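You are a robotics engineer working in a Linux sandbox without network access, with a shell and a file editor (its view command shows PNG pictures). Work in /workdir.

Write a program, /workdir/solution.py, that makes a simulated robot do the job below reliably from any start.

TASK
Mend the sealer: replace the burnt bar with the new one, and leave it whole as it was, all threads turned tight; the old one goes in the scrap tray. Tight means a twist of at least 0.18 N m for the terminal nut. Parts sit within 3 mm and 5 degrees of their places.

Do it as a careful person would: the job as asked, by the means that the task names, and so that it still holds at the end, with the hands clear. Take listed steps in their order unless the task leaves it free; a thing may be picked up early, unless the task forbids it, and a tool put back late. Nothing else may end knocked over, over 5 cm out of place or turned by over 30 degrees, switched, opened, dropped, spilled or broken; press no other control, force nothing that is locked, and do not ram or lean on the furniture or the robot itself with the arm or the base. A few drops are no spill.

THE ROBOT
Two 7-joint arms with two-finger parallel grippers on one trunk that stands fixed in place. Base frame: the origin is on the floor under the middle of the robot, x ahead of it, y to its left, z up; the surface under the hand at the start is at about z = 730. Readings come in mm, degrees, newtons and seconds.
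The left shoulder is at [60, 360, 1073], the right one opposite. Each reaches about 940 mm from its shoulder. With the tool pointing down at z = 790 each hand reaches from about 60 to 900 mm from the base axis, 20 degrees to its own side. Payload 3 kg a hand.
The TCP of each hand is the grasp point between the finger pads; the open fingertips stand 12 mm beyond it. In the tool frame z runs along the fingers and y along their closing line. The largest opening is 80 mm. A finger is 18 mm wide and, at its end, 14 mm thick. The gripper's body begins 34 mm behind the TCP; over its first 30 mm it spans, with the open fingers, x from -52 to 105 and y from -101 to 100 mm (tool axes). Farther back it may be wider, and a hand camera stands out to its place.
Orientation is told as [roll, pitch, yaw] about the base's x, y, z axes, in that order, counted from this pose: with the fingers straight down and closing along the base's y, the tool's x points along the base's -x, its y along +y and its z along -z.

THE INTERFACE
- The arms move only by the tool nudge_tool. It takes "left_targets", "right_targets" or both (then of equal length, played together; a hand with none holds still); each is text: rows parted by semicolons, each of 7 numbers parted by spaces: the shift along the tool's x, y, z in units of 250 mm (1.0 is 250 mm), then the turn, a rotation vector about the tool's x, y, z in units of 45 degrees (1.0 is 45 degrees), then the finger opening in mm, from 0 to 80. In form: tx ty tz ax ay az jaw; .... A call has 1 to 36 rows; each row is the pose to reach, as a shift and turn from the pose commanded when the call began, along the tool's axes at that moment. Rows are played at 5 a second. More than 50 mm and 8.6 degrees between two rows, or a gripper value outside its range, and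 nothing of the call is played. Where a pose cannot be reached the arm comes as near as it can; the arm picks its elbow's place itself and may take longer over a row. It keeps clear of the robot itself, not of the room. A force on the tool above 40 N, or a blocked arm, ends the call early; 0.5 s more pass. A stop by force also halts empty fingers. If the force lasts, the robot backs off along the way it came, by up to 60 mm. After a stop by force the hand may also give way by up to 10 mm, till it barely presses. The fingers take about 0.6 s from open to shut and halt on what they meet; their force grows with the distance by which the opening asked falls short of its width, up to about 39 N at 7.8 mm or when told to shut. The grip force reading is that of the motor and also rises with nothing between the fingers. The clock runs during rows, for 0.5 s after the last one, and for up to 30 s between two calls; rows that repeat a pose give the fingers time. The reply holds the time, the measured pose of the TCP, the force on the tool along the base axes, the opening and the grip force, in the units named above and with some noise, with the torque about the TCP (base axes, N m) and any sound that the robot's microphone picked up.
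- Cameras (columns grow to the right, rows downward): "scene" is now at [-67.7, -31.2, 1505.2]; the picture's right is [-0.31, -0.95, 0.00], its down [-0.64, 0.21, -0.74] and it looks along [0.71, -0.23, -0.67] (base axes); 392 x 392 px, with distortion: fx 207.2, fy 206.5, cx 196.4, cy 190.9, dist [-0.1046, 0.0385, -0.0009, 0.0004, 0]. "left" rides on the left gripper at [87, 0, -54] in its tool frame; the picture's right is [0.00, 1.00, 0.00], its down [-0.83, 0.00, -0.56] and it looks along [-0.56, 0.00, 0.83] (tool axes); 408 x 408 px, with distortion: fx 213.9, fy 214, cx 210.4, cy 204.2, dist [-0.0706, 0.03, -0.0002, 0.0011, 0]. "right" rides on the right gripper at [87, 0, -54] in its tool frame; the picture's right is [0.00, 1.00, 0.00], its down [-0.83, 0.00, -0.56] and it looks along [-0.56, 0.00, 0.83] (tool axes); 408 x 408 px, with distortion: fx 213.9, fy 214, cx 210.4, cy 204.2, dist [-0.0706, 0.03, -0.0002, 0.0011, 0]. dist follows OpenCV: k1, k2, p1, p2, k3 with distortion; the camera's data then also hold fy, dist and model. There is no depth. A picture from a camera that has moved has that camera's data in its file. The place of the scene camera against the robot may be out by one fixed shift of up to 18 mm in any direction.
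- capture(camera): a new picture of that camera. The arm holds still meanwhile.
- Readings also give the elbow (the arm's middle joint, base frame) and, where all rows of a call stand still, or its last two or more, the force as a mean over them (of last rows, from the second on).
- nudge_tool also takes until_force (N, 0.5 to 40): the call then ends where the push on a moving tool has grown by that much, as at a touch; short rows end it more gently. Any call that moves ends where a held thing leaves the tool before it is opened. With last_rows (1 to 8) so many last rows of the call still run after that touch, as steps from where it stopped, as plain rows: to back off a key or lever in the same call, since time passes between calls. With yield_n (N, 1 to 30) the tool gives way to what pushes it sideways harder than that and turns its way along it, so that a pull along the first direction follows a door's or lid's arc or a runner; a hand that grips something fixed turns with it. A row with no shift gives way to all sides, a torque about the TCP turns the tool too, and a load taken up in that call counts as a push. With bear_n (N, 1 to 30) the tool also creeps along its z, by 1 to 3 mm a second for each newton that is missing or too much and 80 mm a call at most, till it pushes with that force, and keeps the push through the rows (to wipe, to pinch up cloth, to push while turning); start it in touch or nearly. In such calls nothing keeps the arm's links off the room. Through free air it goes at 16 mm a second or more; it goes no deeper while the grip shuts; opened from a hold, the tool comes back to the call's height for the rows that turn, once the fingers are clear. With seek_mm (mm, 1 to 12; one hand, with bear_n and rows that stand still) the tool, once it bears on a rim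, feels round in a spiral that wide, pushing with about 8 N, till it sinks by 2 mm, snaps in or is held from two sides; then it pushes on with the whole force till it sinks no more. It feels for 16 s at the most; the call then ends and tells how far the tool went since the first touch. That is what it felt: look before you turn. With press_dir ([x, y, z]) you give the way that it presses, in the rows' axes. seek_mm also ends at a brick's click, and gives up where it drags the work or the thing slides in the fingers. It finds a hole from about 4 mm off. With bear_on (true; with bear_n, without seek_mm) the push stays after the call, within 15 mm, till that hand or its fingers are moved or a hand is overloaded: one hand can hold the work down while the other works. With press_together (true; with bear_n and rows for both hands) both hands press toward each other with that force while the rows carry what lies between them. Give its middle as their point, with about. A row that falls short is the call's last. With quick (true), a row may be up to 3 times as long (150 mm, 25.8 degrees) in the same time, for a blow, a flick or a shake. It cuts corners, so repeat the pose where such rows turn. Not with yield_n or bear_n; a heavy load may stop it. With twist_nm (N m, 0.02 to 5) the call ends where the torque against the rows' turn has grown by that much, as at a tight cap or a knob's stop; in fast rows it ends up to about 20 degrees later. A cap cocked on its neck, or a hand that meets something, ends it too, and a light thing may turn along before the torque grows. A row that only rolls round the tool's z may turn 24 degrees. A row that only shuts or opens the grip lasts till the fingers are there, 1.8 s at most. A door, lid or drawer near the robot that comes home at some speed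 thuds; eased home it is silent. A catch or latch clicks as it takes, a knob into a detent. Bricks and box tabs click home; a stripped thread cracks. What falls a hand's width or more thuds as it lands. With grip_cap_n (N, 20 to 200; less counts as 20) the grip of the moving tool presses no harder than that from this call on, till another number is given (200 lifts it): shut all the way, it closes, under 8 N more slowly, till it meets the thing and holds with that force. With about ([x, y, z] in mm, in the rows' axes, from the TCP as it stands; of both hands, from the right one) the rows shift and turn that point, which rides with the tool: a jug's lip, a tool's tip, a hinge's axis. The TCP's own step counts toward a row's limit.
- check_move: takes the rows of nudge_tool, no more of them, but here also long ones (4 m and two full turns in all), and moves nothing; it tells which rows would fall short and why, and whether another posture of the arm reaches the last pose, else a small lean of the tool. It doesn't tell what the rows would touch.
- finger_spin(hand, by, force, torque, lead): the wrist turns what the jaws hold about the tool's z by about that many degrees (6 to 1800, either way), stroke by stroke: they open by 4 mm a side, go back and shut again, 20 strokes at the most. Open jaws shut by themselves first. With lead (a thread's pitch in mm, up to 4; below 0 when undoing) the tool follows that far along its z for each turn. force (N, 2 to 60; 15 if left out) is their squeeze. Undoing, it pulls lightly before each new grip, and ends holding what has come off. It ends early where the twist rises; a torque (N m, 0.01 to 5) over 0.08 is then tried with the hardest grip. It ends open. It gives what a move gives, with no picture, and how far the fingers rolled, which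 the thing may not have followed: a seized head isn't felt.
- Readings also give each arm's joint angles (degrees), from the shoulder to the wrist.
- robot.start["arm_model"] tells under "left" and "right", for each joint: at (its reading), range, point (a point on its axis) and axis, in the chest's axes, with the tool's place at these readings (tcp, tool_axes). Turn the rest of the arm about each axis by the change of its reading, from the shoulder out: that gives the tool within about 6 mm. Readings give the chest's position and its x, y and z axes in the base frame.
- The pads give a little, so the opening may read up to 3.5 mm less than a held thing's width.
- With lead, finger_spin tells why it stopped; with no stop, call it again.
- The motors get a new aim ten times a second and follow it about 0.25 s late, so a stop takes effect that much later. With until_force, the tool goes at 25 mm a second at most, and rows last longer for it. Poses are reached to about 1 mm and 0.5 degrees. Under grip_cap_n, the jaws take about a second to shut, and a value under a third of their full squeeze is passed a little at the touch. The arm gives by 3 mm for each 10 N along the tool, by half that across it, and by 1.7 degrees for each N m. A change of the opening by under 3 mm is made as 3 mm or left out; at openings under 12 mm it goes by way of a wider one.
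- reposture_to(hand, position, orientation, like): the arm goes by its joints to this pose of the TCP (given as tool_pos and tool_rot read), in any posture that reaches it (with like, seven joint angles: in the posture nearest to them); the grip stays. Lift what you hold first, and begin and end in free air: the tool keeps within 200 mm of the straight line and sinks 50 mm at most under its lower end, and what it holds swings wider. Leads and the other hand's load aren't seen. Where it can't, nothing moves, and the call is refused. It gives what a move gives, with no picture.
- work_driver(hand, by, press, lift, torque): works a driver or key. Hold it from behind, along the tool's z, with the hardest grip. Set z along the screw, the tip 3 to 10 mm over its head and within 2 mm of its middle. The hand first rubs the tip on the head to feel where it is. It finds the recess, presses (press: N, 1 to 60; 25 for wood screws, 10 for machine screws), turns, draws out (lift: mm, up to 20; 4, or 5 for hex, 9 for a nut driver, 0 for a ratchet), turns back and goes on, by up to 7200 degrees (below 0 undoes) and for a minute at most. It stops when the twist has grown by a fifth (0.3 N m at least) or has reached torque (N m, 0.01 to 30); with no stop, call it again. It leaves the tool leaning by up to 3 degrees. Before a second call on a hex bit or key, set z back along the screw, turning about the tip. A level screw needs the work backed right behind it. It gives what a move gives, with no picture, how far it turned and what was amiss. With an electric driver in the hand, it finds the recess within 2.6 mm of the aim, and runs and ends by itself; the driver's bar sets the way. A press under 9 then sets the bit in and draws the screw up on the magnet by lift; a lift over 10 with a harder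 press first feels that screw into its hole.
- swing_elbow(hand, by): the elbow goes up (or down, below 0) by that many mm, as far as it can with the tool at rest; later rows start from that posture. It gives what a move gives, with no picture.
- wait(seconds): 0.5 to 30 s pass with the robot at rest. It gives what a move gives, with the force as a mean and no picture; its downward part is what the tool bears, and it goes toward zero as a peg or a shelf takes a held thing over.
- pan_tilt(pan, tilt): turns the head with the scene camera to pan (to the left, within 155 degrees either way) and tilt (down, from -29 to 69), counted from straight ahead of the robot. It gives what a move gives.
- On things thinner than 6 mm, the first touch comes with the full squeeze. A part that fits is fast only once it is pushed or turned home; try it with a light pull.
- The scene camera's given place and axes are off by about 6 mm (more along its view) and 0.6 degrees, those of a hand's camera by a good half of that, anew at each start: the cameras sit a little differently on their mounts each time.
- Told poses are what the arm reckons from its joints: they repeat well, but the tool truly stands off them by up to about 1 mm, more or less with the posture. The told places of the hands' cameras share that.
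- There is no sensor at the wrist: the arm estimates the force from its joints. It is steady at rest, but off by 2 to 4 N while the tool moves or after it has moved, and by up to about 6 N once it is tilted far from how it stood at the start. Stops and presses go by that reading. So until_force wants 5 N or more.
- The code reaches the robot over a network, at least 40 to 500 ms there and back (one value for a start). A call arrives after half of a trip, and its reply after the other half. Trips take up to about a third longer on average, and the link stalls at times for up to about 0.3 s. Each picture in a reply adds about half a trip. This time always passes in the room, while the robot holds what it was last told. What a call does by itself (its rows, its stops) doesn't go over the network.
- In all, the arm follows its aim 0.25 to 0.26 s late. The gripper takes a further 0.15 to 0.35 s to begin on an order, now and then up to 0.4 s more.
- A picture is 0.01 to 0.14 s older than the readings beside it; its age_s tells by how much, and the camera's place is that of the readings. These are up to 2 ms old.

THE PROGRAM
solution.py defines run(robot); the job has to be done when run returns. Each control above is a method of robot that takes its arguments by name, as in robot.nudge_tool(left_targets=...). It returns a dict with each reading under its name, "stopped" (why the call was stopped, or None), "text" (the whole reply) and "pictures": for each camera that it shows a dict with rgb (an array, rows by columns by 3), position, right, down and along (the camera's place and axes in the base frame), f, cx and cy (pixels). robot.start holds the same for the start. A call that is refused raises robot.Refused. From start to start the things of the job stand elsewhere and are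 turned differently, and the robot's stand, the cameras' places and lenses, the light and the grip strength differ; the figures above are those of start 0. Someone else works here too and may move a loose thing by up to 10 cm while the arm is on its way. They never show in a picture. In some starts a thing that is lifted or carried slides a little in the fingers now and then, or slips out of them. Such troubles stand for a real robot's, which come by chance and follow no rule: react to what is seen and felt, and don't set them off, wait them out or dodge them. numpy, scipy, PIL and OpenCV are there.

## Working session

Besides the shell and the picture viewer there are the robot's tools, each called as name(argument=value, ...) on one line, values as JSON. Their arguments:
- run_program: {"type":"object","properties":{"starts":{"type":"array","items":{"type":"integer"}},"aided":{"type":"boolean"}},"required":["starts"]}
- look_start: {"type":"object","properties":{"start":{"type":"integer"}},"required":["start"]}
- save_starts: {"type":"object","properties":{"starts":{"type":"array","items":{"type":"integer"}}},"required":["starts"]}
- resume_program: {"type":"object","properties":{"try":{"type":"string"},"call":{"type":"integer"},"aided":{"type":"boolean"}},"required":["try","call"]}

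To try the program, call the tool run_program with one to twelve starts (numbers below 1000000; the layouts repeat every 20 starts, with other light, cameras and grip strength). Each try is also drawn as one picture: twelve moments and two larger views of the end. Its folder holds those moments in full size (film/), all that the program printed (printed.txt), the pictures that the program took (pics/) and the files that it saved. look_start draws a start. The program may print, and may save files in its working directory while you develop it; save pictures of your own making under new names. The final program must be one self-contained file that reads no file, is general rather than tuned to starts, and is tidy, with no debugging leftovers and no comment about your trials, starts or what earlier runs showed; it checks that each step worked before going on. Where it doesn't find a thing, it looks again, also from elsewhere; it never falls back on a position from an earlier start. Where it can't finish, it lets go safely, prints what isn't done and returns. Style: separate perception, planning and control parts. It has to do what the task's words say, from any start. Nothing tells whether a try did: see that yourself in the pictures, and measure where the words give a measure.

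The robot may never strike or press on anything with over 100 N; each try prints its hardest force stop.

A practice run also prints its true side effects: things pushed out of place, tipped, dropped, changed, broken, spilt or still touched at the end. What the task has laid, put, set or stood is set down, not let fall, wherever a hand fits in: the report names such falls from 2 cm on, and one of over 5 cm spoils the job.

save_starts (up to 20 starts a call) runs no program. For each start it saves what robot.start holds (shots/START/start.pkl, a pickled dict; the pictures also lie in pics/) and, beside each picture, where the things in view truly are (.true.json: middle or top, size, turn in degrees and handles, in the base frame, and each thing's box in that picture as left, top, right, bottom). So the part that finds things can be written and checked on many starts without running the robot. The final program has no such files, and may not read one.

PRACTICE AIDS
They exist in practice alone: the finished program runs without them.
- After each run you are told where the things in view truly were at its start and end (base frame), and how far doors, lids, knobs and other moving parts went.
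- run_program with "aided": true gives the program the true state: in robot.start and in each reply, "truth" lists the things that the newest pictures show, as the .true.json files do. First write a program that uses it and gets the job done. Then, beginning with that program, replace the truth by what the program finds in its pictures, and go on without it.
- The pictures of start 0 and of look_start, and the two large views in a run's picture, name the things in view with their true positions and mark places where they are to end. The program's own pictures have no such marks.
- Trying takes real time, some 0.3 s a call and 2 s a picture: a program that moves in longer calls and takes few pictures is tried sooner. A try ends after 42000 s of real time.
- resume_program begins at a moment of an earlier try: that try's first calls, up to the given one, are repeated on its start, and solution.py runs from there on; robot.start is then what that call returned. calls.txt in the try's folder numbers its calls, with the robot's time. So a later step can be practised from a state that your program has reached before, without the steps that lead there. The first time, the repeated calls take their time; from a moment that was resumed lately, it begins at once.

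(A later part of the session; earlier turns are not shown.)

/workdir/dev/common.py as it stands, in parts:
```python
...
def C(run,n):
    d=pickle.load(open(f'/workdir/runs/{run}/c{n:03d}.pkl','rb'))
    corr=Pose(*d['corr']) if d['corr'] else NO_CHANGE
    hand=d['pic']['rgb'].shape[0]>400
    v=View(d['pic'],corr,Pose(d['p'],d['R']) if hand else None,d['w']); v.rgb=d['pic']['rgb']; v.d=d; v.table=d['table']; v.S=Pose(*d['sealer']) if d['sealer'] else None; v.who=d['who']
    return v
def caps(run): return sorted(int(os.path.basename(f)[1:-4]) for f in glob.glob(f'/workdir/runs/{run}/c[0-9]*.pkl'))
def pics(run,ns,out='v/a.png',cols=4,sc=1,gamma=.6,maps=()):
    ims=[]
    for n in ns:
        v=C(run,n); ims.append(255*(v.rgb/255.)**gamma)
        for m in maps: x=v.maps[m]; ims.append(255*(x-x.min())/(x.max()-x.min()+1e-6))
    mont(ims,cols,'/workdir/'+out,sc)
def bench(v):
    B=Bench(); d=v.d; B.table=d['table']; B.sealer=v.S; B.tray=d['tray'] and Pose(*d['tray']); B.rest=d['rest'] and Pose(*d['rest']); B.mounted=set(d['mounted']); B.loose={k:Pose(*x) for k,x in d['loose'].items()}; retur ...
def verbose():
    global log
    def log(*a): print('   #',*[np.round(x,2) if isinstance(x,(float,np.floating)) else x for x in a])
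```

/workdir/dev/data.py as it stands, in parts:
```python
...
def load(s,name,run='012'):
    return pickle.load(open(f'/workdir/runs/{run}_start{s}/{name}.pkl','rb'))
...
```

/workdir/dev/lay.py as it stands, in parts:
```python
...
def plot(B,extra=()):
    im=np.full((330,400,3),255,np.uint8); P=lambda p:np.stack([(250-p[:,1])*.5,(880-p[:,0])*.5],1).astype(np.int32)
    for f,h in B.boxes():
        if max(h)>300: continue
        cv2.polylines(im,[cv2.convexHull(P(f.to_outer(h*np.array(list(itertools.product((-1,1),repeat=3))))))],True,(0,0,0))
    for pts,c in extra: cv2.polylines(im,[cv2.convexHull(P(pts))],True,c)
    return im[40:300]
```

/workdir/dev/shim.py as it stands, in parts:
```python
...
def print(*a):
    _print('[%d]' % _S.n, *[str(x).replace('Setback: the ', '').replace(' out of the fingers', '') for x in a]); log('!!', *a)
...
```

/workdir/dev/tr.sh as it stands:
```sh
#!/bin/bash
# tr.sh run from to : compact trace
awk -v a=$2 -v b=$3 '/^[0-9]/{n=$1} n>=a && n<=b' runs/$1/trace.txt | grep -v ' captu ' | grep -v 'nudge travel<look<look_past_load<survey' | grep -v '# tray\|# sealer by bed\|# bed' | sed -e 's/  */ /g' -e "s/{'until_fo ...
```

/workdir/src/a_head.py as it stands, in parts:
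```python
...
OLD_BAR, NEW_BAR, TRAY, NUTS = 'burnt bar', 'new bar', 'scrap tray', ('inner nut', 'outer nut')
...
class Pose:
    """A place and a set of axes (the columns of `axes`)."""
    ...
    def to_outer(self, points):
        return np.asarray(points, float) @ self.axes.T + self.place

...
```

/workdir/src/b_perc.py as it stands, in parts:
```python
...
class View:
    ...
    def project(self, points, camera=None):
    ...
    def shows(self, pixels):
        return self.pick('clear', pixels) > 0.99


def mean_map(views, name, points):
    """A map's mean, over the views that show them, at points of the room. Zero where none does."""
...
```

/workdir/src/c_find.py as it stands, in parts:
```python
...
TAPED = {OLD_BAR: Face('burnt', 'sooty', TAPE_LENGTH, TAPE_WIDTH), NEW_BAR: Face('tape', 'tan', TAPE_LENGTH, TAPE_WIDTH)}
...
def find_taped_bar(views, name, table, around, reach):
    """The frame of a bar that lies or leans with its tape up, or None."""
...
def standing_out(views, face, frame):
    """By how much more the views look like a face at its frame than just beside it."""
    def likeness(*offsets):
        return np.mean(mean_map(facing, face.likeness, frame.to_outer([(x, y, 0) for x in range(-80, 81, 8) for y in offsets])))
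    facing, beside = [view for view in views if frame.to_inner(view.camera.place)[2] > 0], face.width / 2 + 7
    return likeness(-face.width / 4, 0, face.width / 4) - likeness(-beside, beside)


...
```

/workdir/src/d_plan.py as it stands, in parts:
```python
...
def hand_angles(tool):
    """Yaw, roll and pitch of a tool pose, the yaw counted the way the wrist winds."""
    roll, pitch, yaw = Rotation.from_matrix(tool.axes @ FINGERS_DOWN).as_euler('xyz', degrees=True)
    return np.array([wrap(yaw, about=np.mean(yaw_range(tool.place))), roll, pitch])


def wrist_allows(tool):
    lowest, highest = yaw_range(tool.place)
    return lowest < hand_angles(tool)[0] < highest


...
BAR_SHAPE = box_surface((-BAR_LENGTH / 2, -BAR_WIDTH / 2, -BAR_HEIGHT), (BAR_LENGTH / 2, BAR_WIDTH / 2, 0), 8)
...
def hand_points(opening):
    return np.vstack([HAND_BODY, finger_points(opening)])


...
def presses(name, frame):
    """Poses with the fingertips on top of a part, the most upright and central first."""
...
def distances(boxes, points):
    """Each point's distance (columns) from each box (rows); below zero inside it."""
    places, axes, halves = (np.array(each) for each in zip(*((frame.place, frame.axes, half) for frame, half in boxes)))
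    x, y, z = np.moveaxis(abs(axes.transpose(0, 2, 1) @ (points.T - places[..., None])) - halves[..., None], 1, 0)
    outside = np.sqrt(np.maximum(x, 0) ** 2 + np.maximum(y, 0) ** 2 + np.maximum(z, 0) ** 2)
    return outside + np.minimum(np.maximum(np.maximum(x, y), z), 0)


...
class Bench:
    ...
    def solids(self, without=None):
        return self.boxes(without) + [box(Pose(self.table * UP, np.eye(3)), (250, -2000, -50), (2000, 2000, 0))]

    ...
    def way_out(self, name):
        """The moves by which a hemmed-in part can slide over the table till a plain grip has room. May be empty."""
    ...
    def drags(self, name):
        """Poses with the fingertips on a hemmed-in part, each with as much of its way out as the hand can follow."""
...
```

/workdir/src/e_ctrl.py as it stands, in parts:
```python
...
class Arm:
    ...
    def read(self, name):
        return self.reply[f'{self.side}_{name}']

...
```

```bash
cd /workdir && cat runs/033_start46/printed.txt | head -40; dev/tr.sh 033_start46 195 282 190 | grep -v 'travel<look<_looks\|look<measure' | head -90
```

```text
[102] burnt bar slipped.
[125] hand touched something where it expected room.
[168] burnt bar does not lie in the scrap tray.
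[196] new bar slipped.
[212] hand has no room at the new bar.
[228] hand has no room at the new bar.
[244] hand has no room at the new bar.
[260] hand has no room at the new bar.
[276] hand has no room at the new bar.
[292] hand has no room at the new bar.
[308] hand has no room at the new bar.
[327] burnt bar is not where it was.
[349] burnt bar is not where it was.
[371] burnt bar is not where it was.
[393] burnt bar is not where it was.
[415] burnt bar is not where it was.
[437] hand has no room at the burnt bar.
[459] burnt bar is not where it was.
[481] burnt bar is not where it was.
[484] done ['the burnt bar is not in the scrap tray', 'the new bar is not on the sealer', 'the inner nut has not been tightened', 'the outer nut has not been tightened']
 # bar in hand [-0.1 0.19 2.14] [-1.58 -0.02 -0.08] [1. 1.]
 # INJECT (fit_new_bar new bar) 22
196 605.2 travel<thread_bar_on_studs<fit_new_bar<_experiment [676.3, -140.2, 846.7] [1.4, 0.0, 90.9] F [0.1, 0.8, -0.3] w 0.0 j [-34.0, 49.8] e-106 
 # !! Setback: the new bar slipped out of the fingers.
197 606.7 set_opening<draw_back<clear_hands<_experiment [676.2, -140.2, 846.7] [1.4, 0.0, 90.9] F [0.0, 0.7, -0.1] w 8.0 j [-34.0, 49.8] e-106 
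198 608.8 feel<draw_back<clear_hands<_experiment uf12.0 [677.1, -140.6, 871.9] [1.3, 0.0, 91.0] F [1.5, 0.3, -1.4] w 8.0 j [-32.2, 51.9] e-103 
 # bar burnt bar [0.49 0.41] ([ 629.53 -140. 742.22] 84.67 1.27) [0.9 0.89]
 # bar new bar [0.8 0.72 0.52] ([ 623.25 -139.43 741.53] 84.86 0.96) [1. 1.]
 # rest [513.94 -62.73 742.4 ] 104.88
 # taped [ 622.44 -139.3 740.72] 84.83 [-0.01 -0.01 1. ] [1. 1.] 0.97
 # lies new bar [ 622.44 -139.3 740.72] 84.83 [-0.01 -0.01 1. ] [-93.86 74.33 -54.38 105.29 56.02 -52.97] False
 # grip None True
 # !! Setback: the hand has no room at the new bar.
213 639.9 set_opening<draw_back<clear_hands<_experiment [648.5, -167.3, 826.6] [-0.1, -0.1, 84.8] F [-0.4, 1.9, -0.1] w 80.1 j [-42.4, 45.0] e-130 
214 642.0 feel<draw_back<clear_hands<_experiment uf12.0 [648.8, -166.8, 852.3] [-0.1, -0.1, 84.8] F [2.2, 1.5, -0.9] w 80.1 j [-40.0, 46.9] e-127 
 # bar burnt bar [0.48 0.37] ([ 630.11 -140.17 741.06] 84.87 2.09) [0.81 0.92]
 # bar new bar [0.81 0.72 0.51] ([ 623.59 -139.52 740.55] 84.92 0.56) [1. 1.]
 # rest [513.94 -62.73 742.4 ] 104.88
 # taped [ 622.48 -139.32 740.64] 84.84 [-0.01 -0.01 1. ] [1. 1.] 0.97
 # lies new bar [ 622.48 -139.32 740.64] 84.84 [-0.01 -0.01 1. ] [-93.52 74.42 -54.47 105.64 56.11 -53.04] False
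 # grip None True
 # !! Setback: the hand has no room at the new bar.
229 672.5 set_opening<draw_back<clear_hands<_experiment [649.2, -166.6, 825.9] [0.1, 0.1, 84.7] F [1.2, 1.3, -0.9] w 80.1 j [-46.5, 47.3] e-143 
230 674.6 feel<draw_back<clear_hands<_experiment uf12.0 [649.3, -166.8, 851.1] [0.0, 0.1, 84.7] F [1.0, 0.9, -1.5] w 80.1 j [-45.2, 49.6] e-143 
 # bar burnt bar [0.48 0.38] ([ 630.08 -140.1 741.43] 85.03 2.15) [0.88 0.92]
 # bar new bar [0.8 0.73 0.51] ([ 623.7 -139.63 740.82] 84.87 0.38) [1. 1.]
 # rest [515.94 -62.73 742.4 ] 104.88
 # taped [ 622.45 -139.19 740.61] 84.82 [-0.01 -0.01 1. ] [1. 1.] 0.98
 # lies new bar [ 622.45 -139.19 740.61] 84.82 [-0.01 -0.01 1. ] [-93.77 74.2 -54.53 105.4 56.04 -53.05] False
 # grip None True
 # !! Setback: the hand has no room at the new bar.
245 705.3 set_opening<draw_back<clear_hands<_experiment [649.3, -166.9, 826.0] [0.0, -0.1, 85.0] F [0.7, 1.0, -0.1] w 80.1 j [-46.0, 46.8] e-141 
246 707.4 feel<draw_back<clear_hands<_experiment uf12.0 [649.1, -167.2, 851.1] [0.0, -0.1, 85.0] F [0.4, 0.2, -1.0] w 80.1 j [-43.6, 48.5] e-138 
 # bar burnt bar [0.49 0.39] ([ 629.82 -139.81 741.73] 84.90 1.30) [0.83 0.94]
 # bar new bar [0.81 0.73 0.52] ([ 623.42 -139.36 741.19] 84.85 0.62) [1. 1.]
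 # rest [513.94 -62.73 742.4 ] 104.88
 # taped [ 622.51 -139.34 741.23] 84.85 [-0.01 -0. 1. ] [1. 1.] 0.97
 # lies new bar [ 622.51 -139.34 741.23] 84.85 [-0.01 -0. 1. ] [-93.73 74.15 -53.53 105.45 56. -52.8 ] False
 # grip None True
 # !! Setback: the hand has no room at the new bar.
261 738.0 set_opening<draw_back<clear_hands<_experiment [649.0, -166.5, 826.1] [0.0, -0.1, 84.8] F [0.7, 1.0, -1.3] w 80.1 j [-46.4, 47.0] e-142 
262 740.1 feel<draw_back<clear_hands<_experiment uf12.0 [648.8, -166.8, 851.5] [0.0, -0.1, 84.8] F [2.0, 0.9, -1.2] w 80.1 j [-44.0, 48.8] e-139 
 # bar burnt bar [0.49 0.4 ] ([ 629.86 -139.99 741.71] 84.78 1.65) [0.86 0.91]
 # bar new bar [0.81 0.73 0.52] ([ 623.24 -139.55 741.5 ] 84.93 0.91) [1. 1.]
 # rest [513.94 -62.73 742.4 ] 104.88
 # taped [ 622.38 -139.15 739.81] 84.83 [ 0. -0.01 1. ] [1. 1.] 0.96
 # lies new bar [ 622.38 -139.15 739.81] 84.83 [ 0. -0.01 1. ] [-93.44 74.39 -55.66 105.71 56.09 -53.53] False
 # grip None True
 # !! Setback: the hand has no room at the new bar.
277 772.5 set_opening<draw_back<clear_hands<_experiment [648.7, -166.7, 826.8] [0.1, 0.0, 84.8] F [0.3, 1.3, 0.2] w 80.1 j [-46.5, 47.4] e-142 
278 774.6 feel<draw_back<clear_hands<_experiment uf12.0 [649.0, -166.8, 852.0] [0.1, 0.0, 84.8] F [0.9, 1.3, -1.3] w 80.1 j [-44.1, 49.2] e-140 
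```

```bash
cd /workdir && cat runs/033_start47/printed.txt | head -40; dev/tr.sh 033_start47 200 290 190 | grep -v 'travel<look<_looks\|look<measure' | head -70
```

```text
[56] inner nut slipped.
[143] burnt bar slipped.
[202] new bar slipped.
[222] hand has no room at the new bar.
[242] hand has no room at the new bar.
[266] new bar slipped.
[286] hand has no room at the new bar.
[306] hand has no room at the new bar.
[326] hand has no room at the new bar.
[346] hand has no room at the new bar.
[355] done ['the new bar is not on the sealer', 'the inner nut has not been tightened', 'the outer nut has not been tightened']
200 562.8 feel<take<pick_up<fetch uf10.0 [526.8, -67.4, 766.7] [-0.1, -0.1, 57.3] F [-0.7, -0.1, -3.6] w 23.2 j [-28.6, 25.8] e-71 
 # bar in hand [-0.5 -0.12 2.92] [-0.68 -0.08 0.02] [1. 1.]
 # INJECT (fit_new_bar new bar) 9
202 566.7 travel<thread_bar_on_studs<fit_new_bar<_experiment [549.1, -77.4, 847.1] [-0.1, 0.1, 61.5] F [-1.7, 1.4, -2.4] w 0.0 j [-21.4, 35.1] e-63 
 # !! Setback: the new bar slipped out of the fingers.
203 567.9 set_opening<draw_back<clear_hands<_experiment [549.1, -77.4, 847.1] [-0.1, 0.1, 61.5] F [-1.7, 1.3, -2.3] w 8.0 j [-21.4, 35.1] e-63 
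204 569.8 feel<draw_back<clear_hands<_experiment uf12.0 [548.4, -77.0, 872.3] [-0.1, 0.1, 61.5] F [-1.1, 0.2, -2.2] w 8.0 j [-18.8, 37.5] e-59 
 # bar burnt bar [0.85 0.72 0.47] ([ 518.75 -357.05 741.67] 76.61 1.02) [1. 1.]
 # bar new bar [] None [0. 0.]
 # rest [527.48 -68.85 742.9 ] 57.80
 # guesses ((0.67 [584.45 -99.53 742.9 ] 63.00) (0.58 [ 581.95 -102.03 754.9 ] 63.00) (0.48 [ 684.45 -147.03 804.9 ] 93.00) (0.29 [ 594.45 -264.53 742.9 ] 87.00))
 # taped [601.37 -73.45 738.26] 61.41 [-0.06 0.01 1. ] [0.26 0.58] 0.00
 # bare 24.00 [588.08 -97.69 738.27] 61.40 [-0.03 0.01 1. ] [1. 0.99] 0.94 -0.00
 # lies new bar [588.36 -97.79 728.27] 61.40 [ 0.03 -0.01 -1. ] [-40.5 147.65 -67.12 135.48 52.63 -66.13] False
 # taped [592.97 -88.34 737.81] 61.75 [-0.07 0.03 1. ] [0.05 0.56] 0.00
 # bare 24.00 [587.8 -97.39 738.73] 61.45 [-0.03 0.01 1. ] [0.94 1. ] 0.93 0.00
 # lies new bar [588.06 -97.5 728.74] 61.45 [ 0.03 -0.01 -1. ] [-40.58 147.6 -66.43 135.58 52.89 -65.9 ] False
 # grip None True
 # !! Setback: the hand has no room at the new bar.
223 610.6 set_opening<draw_back<clear_hands<_experiment [600.5, -133.7, 823.3] [-0.1, -0.1, 61.6] F [-0.5, 2.1, -2.3] w 79.9 j [-29.7, 36.1] e-87 
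224 612.6 feel<draw_back<clear_hands<_experiment uf12.0 [600.2, -132.7, 848.2] [-0.1, -0.1, 61.6] F [-1.4, 0.5, -2.5] w 79.9 j [-27.2, 38.3] e-83 
 # bar burnt bar [0.84 0.73 0.47] ([ 518.85 -356.61 742.66] 76.54 1.35) [1. 1.]
 # bar new bar [] None [0. 0.]
 # rest [527.48 -68.85 742.9 ] 57.80
 # guesses ((0.67 [ 585.56 -100. 742.9 ] 63.00) (0.61 [ 580.56 -102.5 754.9 ] 63.00) (0.47 [ 683.06 -147.5 804.9 ] 93.00) (0.21 [ 595.56 -190. 754.9 ] 99.00))
 # taped [601.05 -74.13 739.93] 61.59 [-0.05 0.01 1. ] [0.25 0.59] 0.00
 # bare 24.00 [588.06 -97.9 739.75] 61.39 [-0.01 0.01 1. ] [1. 1.] 0.94 0.00
 # lies new bar [588.17 -98.01 729.75] 61.39 [ 0.01 -0.01 -1. ] [-41.03 147.58 -64.79 135.02 52.68 -65.51] False
 # taped [602.13 -71.93 738.85] 61.60 [-0.04 0.01 1. ] [0.26 0.61] 0.00
 # bare 24.00 [587.97 -97.67 739.08] 61.39 [-0.03 0.01 1. ] [1. 1.] 0.92 0.00
 # lies new bar [588.26 -97.81 729.09] 61.39 [ 0.03 -0.01 -1. ] [-40.66 147.37 -65.95 135.47 52.63 -65.67] False
 # grip None True
 # !! Setback: the hand has no room at the new bar.
243 653.0 set_opening<draw_back<clear_hands<_experiment [600.1, -133.2, 825.2] [0.0, 0.0, 61.5] F [-0.6, -1.0, -2.7] w 79.9 j [-35.6, 38.5] e-107 
244 655.0 feel<draw_back<clear_hands<_experiment uf12.0 [600.7, -133.3, 850.0] [-0.1, 0.0, 61.5] F [-1.0, 1.6, -1.2] w 79.9 j [-32.9, 40.5] e-103 
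 # bar burnt bar [0.83 0.71 0.46] ([ 518.96 -357.22 741.53] 76.71 1.03) [1. 1.]
 # bar new bar [] None [0. 0.]
 # rest [527.48 -68.85 742.9 ] 57.80
 # guesses ((0.67 [585.76 -97.81 742.9 ] 63.00) (0.59 [ 580.76 -102.81 754.9 ] 63.00) (0.48 [ 683.26 -147.81 804.9 ] 93.00) (0.21 [ 595.76 -195.31 754.9 ] 102.00))
 # taped [602.11 -71.81 737.82] 61.45 [-0.06 0.02 1. ] [0.25 0.57] 0.00
 # bare 24.00 [587.9 -97.85 739.15] 61.36 [-0.02 0.01 1. ] [0.97 1. ] 0.94 0.00
 # lies new bar [588.07 -97.97 729.16] 61.36 [ 0.02 -0.01 -1. ] [-40.8 147.61 -65.51 135.28 52.76 -65.98] False
 # taped [600.69 -74.67 740.32] 61.46 [-0.03 0. 1. ] [0.25 0.51] 0.00
 # bare 24.00 [587.77 -98.04 740.1 ] 61.40 [-0.03 0.02 1. ] [1. 1.] 0.93 0.00
 # lies new bar [588.04 -98.24 730.11] 61.40 [ 0.03 -0.02 -1. ] [-41.04 147.75 -64.24 134.86 52.58 -65.34] False
 # grip ([ 537.36 -190.1 746.67] [61.4 -1.89 0.31] 24.00 40.00) True
263 691.9 travel<take<pick_up<fetch [537.0, -189.8, 775.2] [-1.8, 0.2, 61.6] F [0.8, 1.3, -2.4] w 40.0 j [-51.9, 28.5] e-125 
264 694.1 feel<approach<take<pick_up uf8.0 [537.4, -189.7, 746.9] [-1.7, 0.3, 61.6] F [0.8, 0.4, -0.8] w 40.0 j [-55.8, 26.6] e-127 
265 695.4 set_opening<grip<take<pick_up [537.4, -189.8, 746.9] [-1.7, 0.3, 61.6] F [0.4, 0.6, -0.4] w 23.5 j [-55.7, 26.6] e-127 
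266 698.6 feel<take<pick_up<fetch uf10.0 [537.7, -189.8, 788.0] [-1.7, 0.3, 61.6] F [0.7, -0.1, -2.9] w 0.0 j [-49.3, 29.2] e-121  14 the held thing left the tool 
 # !! Setback: the new bar slipped out of the fingers.
267 699.8 set_opening<draw_back<clear_hands<_experiment [537.7, -190.0, 787.8] [-1.7, 0.3, 61.6] F [0.5, 0.3, -3.2] w 8.0 j [-49.3, 29.2] e-122 
268 701.8 feel<draw_back<clear_hands<_experiment uf12.0 [537.4, -189.8, 813.2] [-1.7, 0.3, 61.6] F [0.0, 0.6, -2.1] w 8.0 j [-44.9, 30.9] e-115 
 # bar burnt bar [0.84 0.71 0.46] ([ 518.89 -357.41 741.25] 76.70 0.62) [0.98 1. ]
 # bar new bar [] None [0. 0.]
 # rest [527.48 -68.85 742.9 ] 57.80
 # guesses ((0.69 [ 583.34 -103.24 742.9 ] 63.00) (0.62 [ 580.84 -105.74 754.9 ] 63.00) (0.46 [ 683.34 -148.24 804.9 ] 93.00) (0.22 [ 595.84 -198.24 754.9 ] 102.00))
 # taped [600.66 -75.35 736.82] 62.51 [-0.03 -0. 1. ] [0.2 0.61] 0.00
 # bare 24.00 [ 586.81 -101.71 737.51] 62.36 [-0.04 0.02 1. ] [1. 1.] 0.96 0.00
 # lies new bar [ 587.23 -101.87 727.52] 62.36 [ 0.04 -0.02 -1. ] [-45.45 147.08 -67.88 132.01 54.84 -66.88] False
 # taped [599.64 -77.62 738.43] 62.56 [-0.04 -0. 1. ] [0.26 0.57] 0.00
 # bare 24.00 [ 586.72 -102. 738.72] 62.42 [-0.03 0.02 1. ] [1. 0.99] 0.94 0.00
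 # lies new bar [ 587.03 -102.15 728.72] 62.42 [ 0.03 -0.02 -1. ] [-46.08 147.03 -66.27 131.53 55.08 -66.08] False
 # grip None True
 # !! Setback: the hand has no room at the new bar.
287 742.6 set_opening<draw_back<clear_hands<_experiment [600.1, -136.8, 823.1] [0.0, 0.2, 62.4] F [-1.6, 1.4, -3.5] w 79.9 j [-44.8, 42.3] e-137 
288 744.6 feel<draw_back<clear_hands<_experiment uf12.0 [600.0, -136.7, 847.9] [0.0, 0.2, 62.4] F [-0.8, -0.2, -2.5] w 79.9 j [-42.0, 44.1] e-134 
```

```bash
cd /workdir && cat > /tmp/c1.py <<'E'
exec(open('/workdir/dev/lay.py').read())
v=C('033_start47',226); B=bench(v)
print({k:(p.place,p.yaw) for k,p in B.loose.items()}, B.mounted, B.table)
t=time.time(); mv=B.way_out(NEW_BAR); print(len(mv),time.time()-t)
for m in mv[::3]: print((m@B.loose[NEW_BAR]).place,m.yaw)
d=B.drags(NEW_BAR); print(len(d))
f=B.loose[NEW_BAR]; sol=B.solids(NEW_BAR); pts=hand_points(70)
for tool in presses(NEW_BAR,f)[:18]:
    D=distances(sol,tool.to_outer(pts)); print(tool.place,hand_angles(tool),wrist_allows(tool),D.min().round(1),np.unravel_index(D.argmin(),D.shape)[0])
cv2.imwrite('v/a.png',cv2.resize(plot(B,[(f.to_outer(BAR_SHAPE),(0,0,255))]),None,fx=2,fy=2))
E
python3 /tmp/c1.py
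```

```text
{'inner nut': (array([ 437.92, -225.27,  745.12]), 0.00036002066537687443), 'outer nut': (array([479.42,  -5.17, 745.7 ]), -0.3436770905868574), 'burnt bar': (array([ 518.75, -357.05,  741.67]), 76.61379803735292), 'new bar': (array([588.06, -97.5 , 728.74]), 61.454341704880406)} set() 730.9
0 5.1660544872283936
0
[587.8  -97.39 750.73] [-28.55   0.     0.  ] True -3.7 0
[587.8  -97.39 750.73] [151.45   0.     0.  ] True -3.7 0
[609.3  -57.86 750.85] [-28.55   0.     0.  ] True -3.9 0
[609.3  -57.86 750.85] [151.45   0.     0.  ] True -3.9 0
[ 566.3  -136.92  750.61] [-28.55   0.     0.  ] True 7.7 21
[ 566.3  -136.92  750.61] [151.45   0.     0.  ] True 5.7 0
[582.53 -94.52 750.56] [-28.55   0.     0.  ] True 0.8 0
[582.53 -94.52 750.56] [151.45   0.     0.  ] True 0.8 0
[604.04 -54.99 750.68] [-28.55   0.     0.  ] True -1.0 0
[604.04 -54.99 750.68] [151.45   0.     0.  ] True -1.0 0
[ 561.03 -134.05  750.44] [-28.55   0.     0.  ] True 7.5 21
[ 561.03 -134.05  750.44] [151.45   0.     0.  ] True 5.5 0
[ 593.07 -100.25  750.9 ] [-28.55   0.     0.  ] True -6.0 0
[ 593.07 -100.25  750.9 ] [151.45   0.     0.  ] True -6.0 0
[614.57 -60.72 751.02] [-28.55   0.     0.  ] True -5.9 0
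[614.57 -60.72 751.02] [151.45   0.     0.  ] True -5.9 0
[ 571.56 -139.78  750.78] [-28.55   0.     0.  ] True 7.9 21
[ 571.56 -139.78  750.78] [151.45   0.     0.  ] True 5.9 0
```

View /workdir/v/a.png

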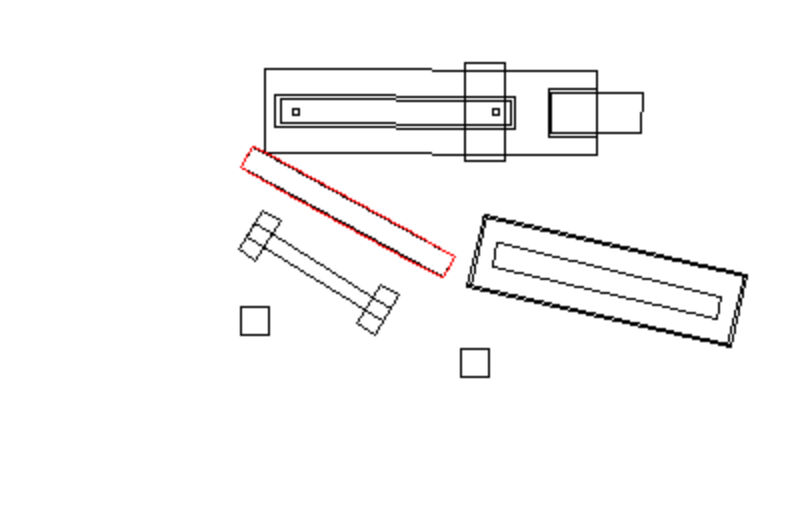

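```bash
cd /workdir && cat > /tmp/c2.py <<'E'
exec(open('/workdir/dev/lay.py').read())
verbose()
vs=[C('033_start46',n) for n in (200,202,204)]; B=bench(vs[0])
print({k:(p.place,p.yaw,p.axes[:,2]) for k,p in B.loose.items()})
for name in (OLD_BAR,NEW_BAR):
    f=find_taped_bar(vs,name,B.table,B.middle,400); print(name,standing_out(vs,TAPED[name],f),[standing_out([v],TAPED[name],f) for v in vs])
pics('033_start46',(200,202,204),cols=3,maps=('burnt','tape'))
E
python3 /tmp/c2.py
```

```text
{'inner nut': (array([ 458.58, -204.98,  745.72]), -0.1312275919478488, array([ 0.01, -0.01,  1.  ])), 'outer nut': (array([437.84, -64.92, 745.38]), -0.33332339946147727, array([0., 0., 1.])), 'burnt bar': (array([ 543.11, -354.01,  752.96]), 81.61044161162198, array([-0.02, -0.06,  1.  ])), 'new bar': (array([ 676.05, -140.1 ,  826.57]), 90.81894894238937, array([-0., -0.,  1.]))}
   # bar burnt bar [0.49 0.41] (array([ 629.53, -140.  ,  742.22]), 84.67144759981208, 1.27414786958837) [0.9  0.89]
burnt bar 0.6425957569397283 [np.float64(0.5699997477617765), np.float64(0.6884111609482687), np.float64(0.6693763667544339)]
   # bar new bar [0.8  0.72 0.52] (array([ 623.25, -139.43,  741.53]), 84.85573643503295, 0.9580748810090353) [1. 1.]
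new bar 0.9329751885952502 [np.float64(0.9684300054556106), np.float64(0.9228574720078281), np.float64(0.9076380899807971)]
```

View /workdir/v/a.png

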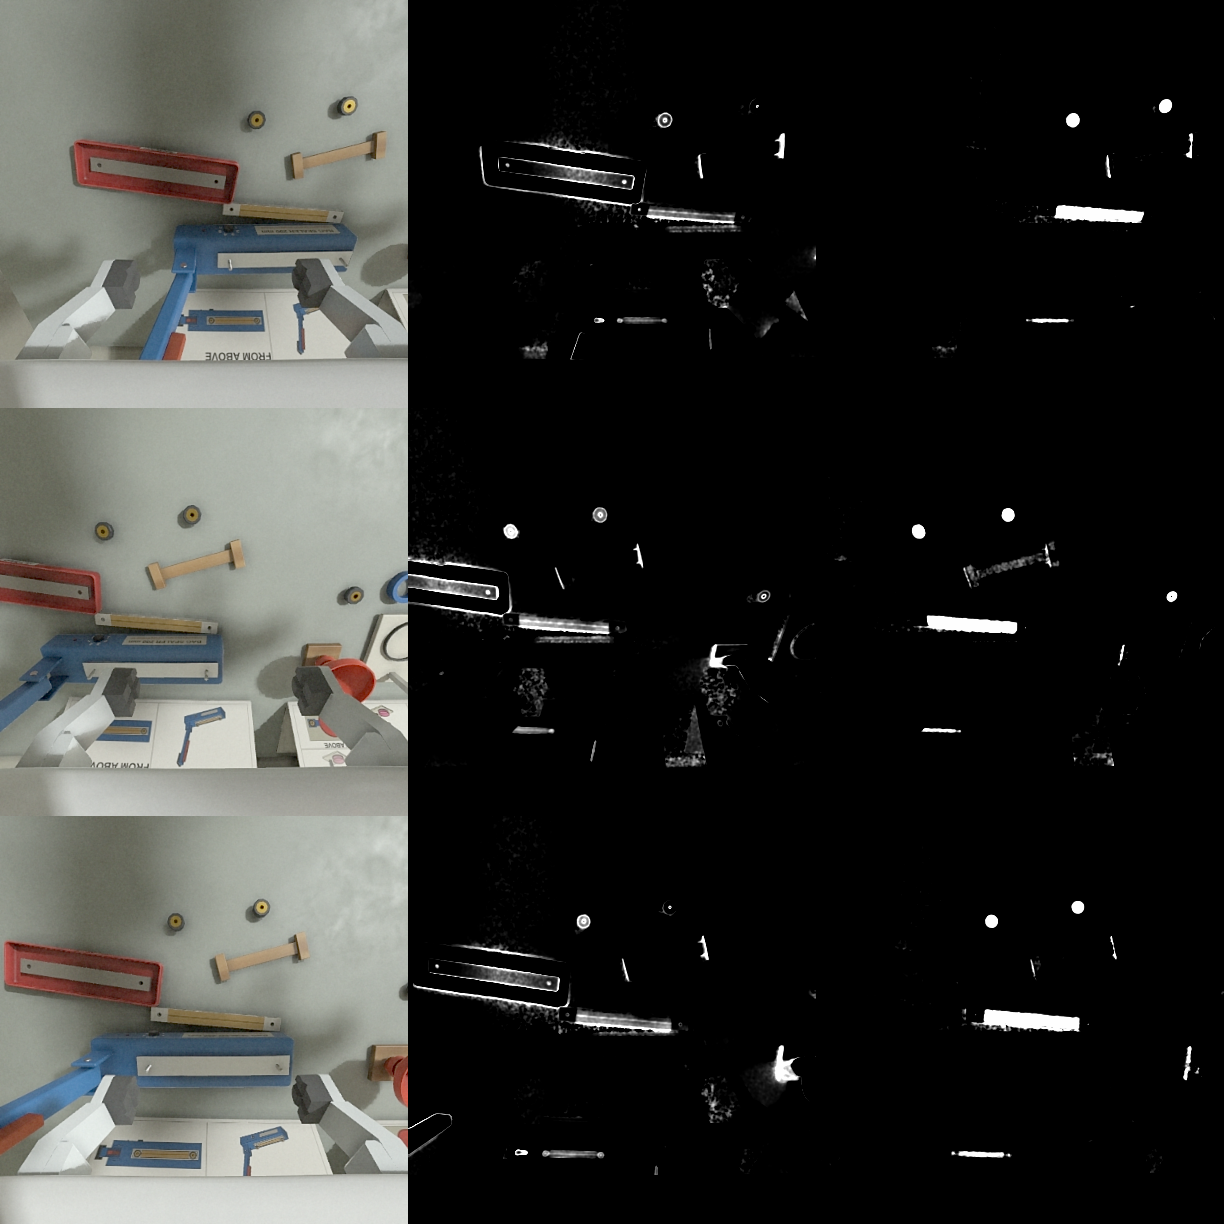

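```bash
cd /workdir && cat > /tmp/c3.py <<'E'
exec(open('/workdir/dev/lay.py').read())
for run in sorted(os.listdir('runs')):
    if run[:3] not in ('020','021','033'): continue
    out=[]
    for n in caps(run)[::-1]:
        d=pickle.load(open(f'/workdir/runs/{run}/c{n:03d}.pkl','rb'))
        if 'survey' not in d['who'] or not d.get('loose') : continue
        L=d['loose']
        if OLD_BAR not in L: continue
        f=Pose(*L[OLD_BAR])
        if f.tilt>10: continue
        v=C(run,n); P=f.to_outer([(x,y,0) for x in range(-70,71,10) for y in (-6,0,6)])
        if not v.shows(v.project(P)).all(): continue
        out.append((mean_map([v],'burnt',P).mean(),mean_map([v],'tape',P).mean()))
        if len(out)>=4: break
    print(run,np.array(out).T.round(2).tolist())
E
python3 /tmp/c3.py
```

```text
020_start13 []
020_start17 [[0.98, 0.98, 0.98, 0.98], [0.02, 0.01, 0.0, 0.0]]
020_start3 [[1.0, 0.98, 0.94, 0.95], [0.03, 0.02, 0.0, 0.0]]
020_start5 [[0.96, 0.98, 0.96, 0.96], [0.04, 0.01, 0.0, 0.07]]
021_start20 [[0.95, 1.0, 0.93, 0.96], [0.08, 0.09, 0.05, 0.08]]
021_start21 [[0.9, 1.0, 0.92, 0.95], [0.0, 0.02, 0.0, 0.0]]
021_start22 [[0.99, 0.99, 1.0, 0.99], [0.05, 0.02, 0.07, 0.02]]
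021_start24 []
021_start26 []
021_start27 [[0.98, 0.97, 0.98, 0.99], [0.01, 0.0, 0.03, 0.0]]
021_start28 [[0.98, 0.98], [0.01, 0.01]]
021_start29 []
021_start30 [[0.98, 0.97, 0.97, 0.97], [0.03, 0.09, 0.01, 0.01]]
021_start31 [[0.98, 1.0, 0.97, 0.97], [0.07, 0.06, 0.02, 0.09]]
021_start32 [[0.98, 0.98, 0.99, 0.98], [0.06, 0.04, 0.04, 0.01]]
021_start33 [[0.96, 0.98, 0.94], [0.02, 0.05, 0.02]]
033_start40 [[0.96, 0.95, 0.96, 0.96], [0.02, 0.01, 0.0, 0.01]]
033_start42 [[0.96, 0.95, 0.95, 0.96], [0.0, 0.0, 0.0, 0.0]]
033_start43 [[0.99, 0.98, 0.97, 0.99], [0.01, 0.08, 0.0, 0.03]]
033_start44 [[0.98, 0.96, 0.97, 0.96], [0.04, 0.01, 0.01, 0.05]]
033_start45 [[0.99, 0.99, 0.98, 0.99], [0.09, 0.11, 0.06, 0.14]]
033_start46 [[0.72, 0.81, 0.66, 0.72], [0.98, 1.0, 0.99, 0.98]]
033_start47 [[0.97, 0.96, 0.98, 0.97], [0.01, 0.0, 0.01, 0.0]]
033_start48 [[0.98, 0.98, 0.92, 0.99], [0.0, 0.0, 0.0, 0.0]]
```

```bash
cd /workdir && cat runs/033_start48/printed.txt | head -40; grep -n 'stopped\|force on' runs/033_start48/trace.txt | grep -v 'as much as' | head; dev/tr.sh 033_start48 50 100 220 | head -50
```

```text
[56] inner nut slipped.
[165] burnt bar slipped.
[190] burnt bar slipped.
[248] new bar slipped.
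[493] inner nut slipped.
[542] inner nut was not found.
[589] inner nut was not found.
[646] inner nut was not found.
[693] inner nut was not found.
[742] inner nut was not found.
[791] inner nut was not found.
[845] inner nut was not found.
[856] done ['the inner nut has not been tightened']
198:165 533.2 nudge feel<lift_old_bar<scrap_old_bar<_experiment {'until_force': 10.0} [687.7, -144.7, 833.1] [-0.2, -0.3, 89.8] F [-0.1, 0.9, -0.9] T 0.13 w 0.0 j [-38.9, 48.8] e-115 stopped in row 9 (right hand): the held thing left the tool 
51 204.2 feel<sight_nut<unscrew<take_off_nut uf8.0 [688.2, -244.7, 829.7] [0.0, 0.2, -103.1] F [-0.7, 1.0, -1.4] w 44.0 j [17.1, 39.7] e49 
 # nut on stud 0 [-0.24 0.21 6.38]
53 206.7 feel<approach<unscrew<take_off_nut uf8.0 [687.7, -244.6, 825.6] [-0.1, -0.1, -51.6] F [-0.6, 1.1, -0.4] w 44.0 j [7.8, 38.3] e24 
54 208.2 set_opening<grip<unscrew<take_off_nut [687.6, -244.9, 825.5] [-0.1, -0.1, -51.7] F [-0.6, 1.1, -0.4] w 27.0 j [7.9, 38.3] e24 
55 210.3 feel<unscrew<take_off_nut<_experiment uf6.0 [687.5, -245.0, 838.7] [-0.1, -0.1, -51.7] F [0.8, 1.5, -2.8] w 27.0 j [7.6, 39.6] e24 
 # INJECT (take_off_nut inner nut) 21
56 216.8 travel<set_down<park<take_off_nut [469.2, -320.1, 847.2] [0.2, -0.3, -2.7] F [-0.3, 0.7, -2.8] w 0.0 j [1.2, 20.9] e2 ['heard: thud']
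 # !! Setback: the inner nut slipped out of the fingers.
57 218.3 set_opening<draw_back<clear_hands<_experiment [469.2, -320.1, 847.2] [0.2, -0.3, -2.6] F [-0.3, 0.6, -2.8] w 8.0 j [1.2, 20.9] e2 
58 220.4 feel<draw_back<clear_hands<_experiment uf12.0 [469.0, -320.1, 871.4] [0.2, -0.3, -2.6] F [2.2, 0.0, -1.6] w 8.0 j [0.4, 25.2] e0 
 # bar new bar [0.8 0.74 0.62] ([ 476.38 -137.15 753. ] 93.33 0.88) [1. 1.]
 # rest [ 476.45 -137.04 742.7 ] 93.31
 # guesses ((0.52 [ 456.94 -303.23 745.7 ] 0.00) (0.28 [ 501.94 -219.23 745.7 ] 0.00) (0.27 [ 480.94 -207.23 762.7 ] 0.00) (0.12 [ 518.44 -345.23 745.7 ] 0.00))
65 239.1 travel<look<_looks<_look_at_nut [456.7, -304.0, 775.7] [0.0, 0.3, -59.9] F [0.1, 3.7, 1.0] w 80.0 j [11.8, 9.2] e16 
67 243.9 travel<look<_looks<_look_at_nut [456.6, -303.5, 776.2] [-0.2, 0.4, 60.0] F [-0.3, 0.8, -0.8] w 80.0 j [-22.8, 10.1] e-34 
69 246.7 travel<look<_looks<_look_at_nut [456.9, -303.3, 786.0] [0.2, 0.0, -0.3] F [0.1, 1.9, -2.3] w 80.0 j [-3.9, 10.3] e-8 
 # match 0.65 [ 456.19 -304.73 730.7 ] [ 0. 0. -1.]
 # nut inner nut [ 456.94 -303.23 730.7 ] ([ 456.19 -304.73 730.7 ] [ 0. 0. -1.])
71 253.8 travel<look<measure_sealer<fetch [688.0, -119.2, 856.3] [0.1, 0.1, -84.7] F [0.1, 1.1, -1.7] w 60.0 j [9.1, 45.1] e27 
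73 259.3 travel<look<measure_sealer<fetch [687.8, -169.3, 856.2] [0.0, 0.1, 90.2] F [-0.9, 0.9, -1.1] w 60.0 j [-17.5, 44.6] e-53 
75 268.8 travel<look<_looks<_look_at_nut [560.6, -226.1, 856.2] [-0.1, 0.2, -59.9] F [0.1, 0.7, -0.4] w 80.0 j [4.0, 30.4] e11 
76 273.3 travel<look<_looks<_look_at_nut [456.1, -304.4, 776.3] [0.1, 0.0, -60.4] F [0.6, 2.0, -0.6] w 80.0 j [9.7, 8.8] e14 
78 278.4 travel<look<_looks<_look_at_nut [456.3, -304.2, 776.3] [-0.1, 0.3, 60.1] F [0.8, 0.7, -0.9] w 80.0 j [-24.4, 10.3] e-36 
80 281.2 travel<look<_looks<_look_at_nut [456.0, -305.1, 786.1] [0.0, 0.1, -0.3] F [0.9, 1.4, -2.5] w 80.0 j [-6.0, 10.4] e-9 
 # match 0.67 [ 456.19 -304.73 730.7 ] [ 0. 0. -1.]
 # nut inner nut [ 456.19 -304.73 730.7 ] ([ 456.19 -304.73 730.7 ] [ 0. 0. -1.])
 # grip ([ 456.19 -304.73 747.59] [ -0.05 -0. -30. ] 27.00 44.00) True
82 287.0 travel<take<pick_up<fetch [442.0, -304.6, 772.2] [-0.3, -30.0, 0.2] F [0.6, 0.7, -3.2] w 44.0 j [142.0, 31.8] e278 
83 289.3 feel<approach<take<pick_up uf8.0 [456.4, -305.3, 747.0] [0.3, -30.0, -0.2] F [-1.0, 0.5, -2.8] w 44.0 j [144.4, 34.3] e287 
84 290.2 approach<take<pick_up<fetch [456.4, -305.0, 747.2] [0.3, -30.0, -0.2] F [-1.0, 0.7, -2.6] w 44.0 j [144.3, 34.3] e287 
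85 292.2 set_opening<grip<take<pick_up [456.7, -304.2, 747.2] [-0.2, -29.9, 0.1] F [-1.0, 1.2, -2.2] w 26.8 j [144.1, 33.7] e287 
86 293.8 feel<take<pick_up<fetch uf10.0 [456.5, -304.8, 759.6] [-0.1, -29.9, 0.1] F [0.3, 0.9, -1.9] w 26.8 j [142.2, 33.0] e282 
87 298.5 travel<set_down<park<fetch [417.1, -316.2, 765.7] [-0.1, 47.9, 89.7] F [1.8, -1.7, -0.1] w 26.8 j [46.3, 43.8] e322 
88 302.4 feel<set_down<park<fetch uf6.0 [417.2, -315.9, 746.8] [-0.1, 47.9, 89.7] F [2.1, -2.2, 2.3] w 26.8 j [47.2, 42.2] e324 15 the TOUCH 
 # set down inner nut True [-0.05 0.62 -0.36]
89 303.9 set_opening<set_down<park<fetch [417.2, -315.9, 746.9] [-0.1, 47.9, 89.7] F [2.4, -2.0, 1.8] w 43.8 j [47.2, 42.2] e324 
90 305.6 set_down<park<fetch<take_off_nut [416.5, -304.3, 771.6] [-0.1, 47.9, 89.7] F [2.0, -2.1, 0.3] w 43.8 j [44.1, 45.1] e321 
91 311.1 travel<look<_looks<_look_at_nut [417.5, -324.1, 775.6] [0.2, -0.1, -60.1] F [-1.9, 1.1, 0.2] w 79.8 j [93.5, 57.2] e297 
93 315.4 travel<look<_looks<_look_at_nut [417.6, -323.6, 775.6] [0.0, 0.1, 60.2] F [-0.8, 1.5, -1.0] w 79.8 j [94.6, 60.7] e305 
95 318.1 travel<look<_looks<_look_at_nut [417.6, -324.1, 775.6] [0.1, 0.0, -0.2] F [0.0, 0.9, -0.8] w 79.8 j [94.0, 59.2] e300 
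 # match 0.54 [ 414.13 -330.97 744.5 ] [-0.17 -0.98 0. ]
 # nut inner nut [ 417.68 -323.59 730.7 ] ([ 414.13 -330.97 744.5 ] [-0.17 -0.98 0. ])
 # grip ([ 415. -326.05 748.5 ] [ 80. 0. -30.] 27.00 44.00) False
97 322.7 travel<take<pick_up<fetch [413.0, -339.6, 773.0] [0.0, -29.9, 80.4] F [1.0, 1.0, -1.6] w 43.8 j [108.8, 90.6] e282 
98 325.0 feel<approach<take<pick_up uf8.0 [414.8, -325.4, 748.4] [0.1, -29.9, 80.1] F [0.1, 1.7, -1.3] w 43.8 j [113.0, 88.1] e277 
99 325.9 approach<take<pick_up<fetch [414.8, -325.4, 748.4] [0.1, -29.8, 80.1] F [0.5, 1.9, -1.3] w 43.8 j [113.1, 88.1] e277 
100 326.9 approach<take<pick_up<fetch [414.7, -325.4, 748.4] [0.1, -29.8, 80.1] F [0.5, 1.8, -1.3] w 43.8 j [113.1, 88.1] e277 
```

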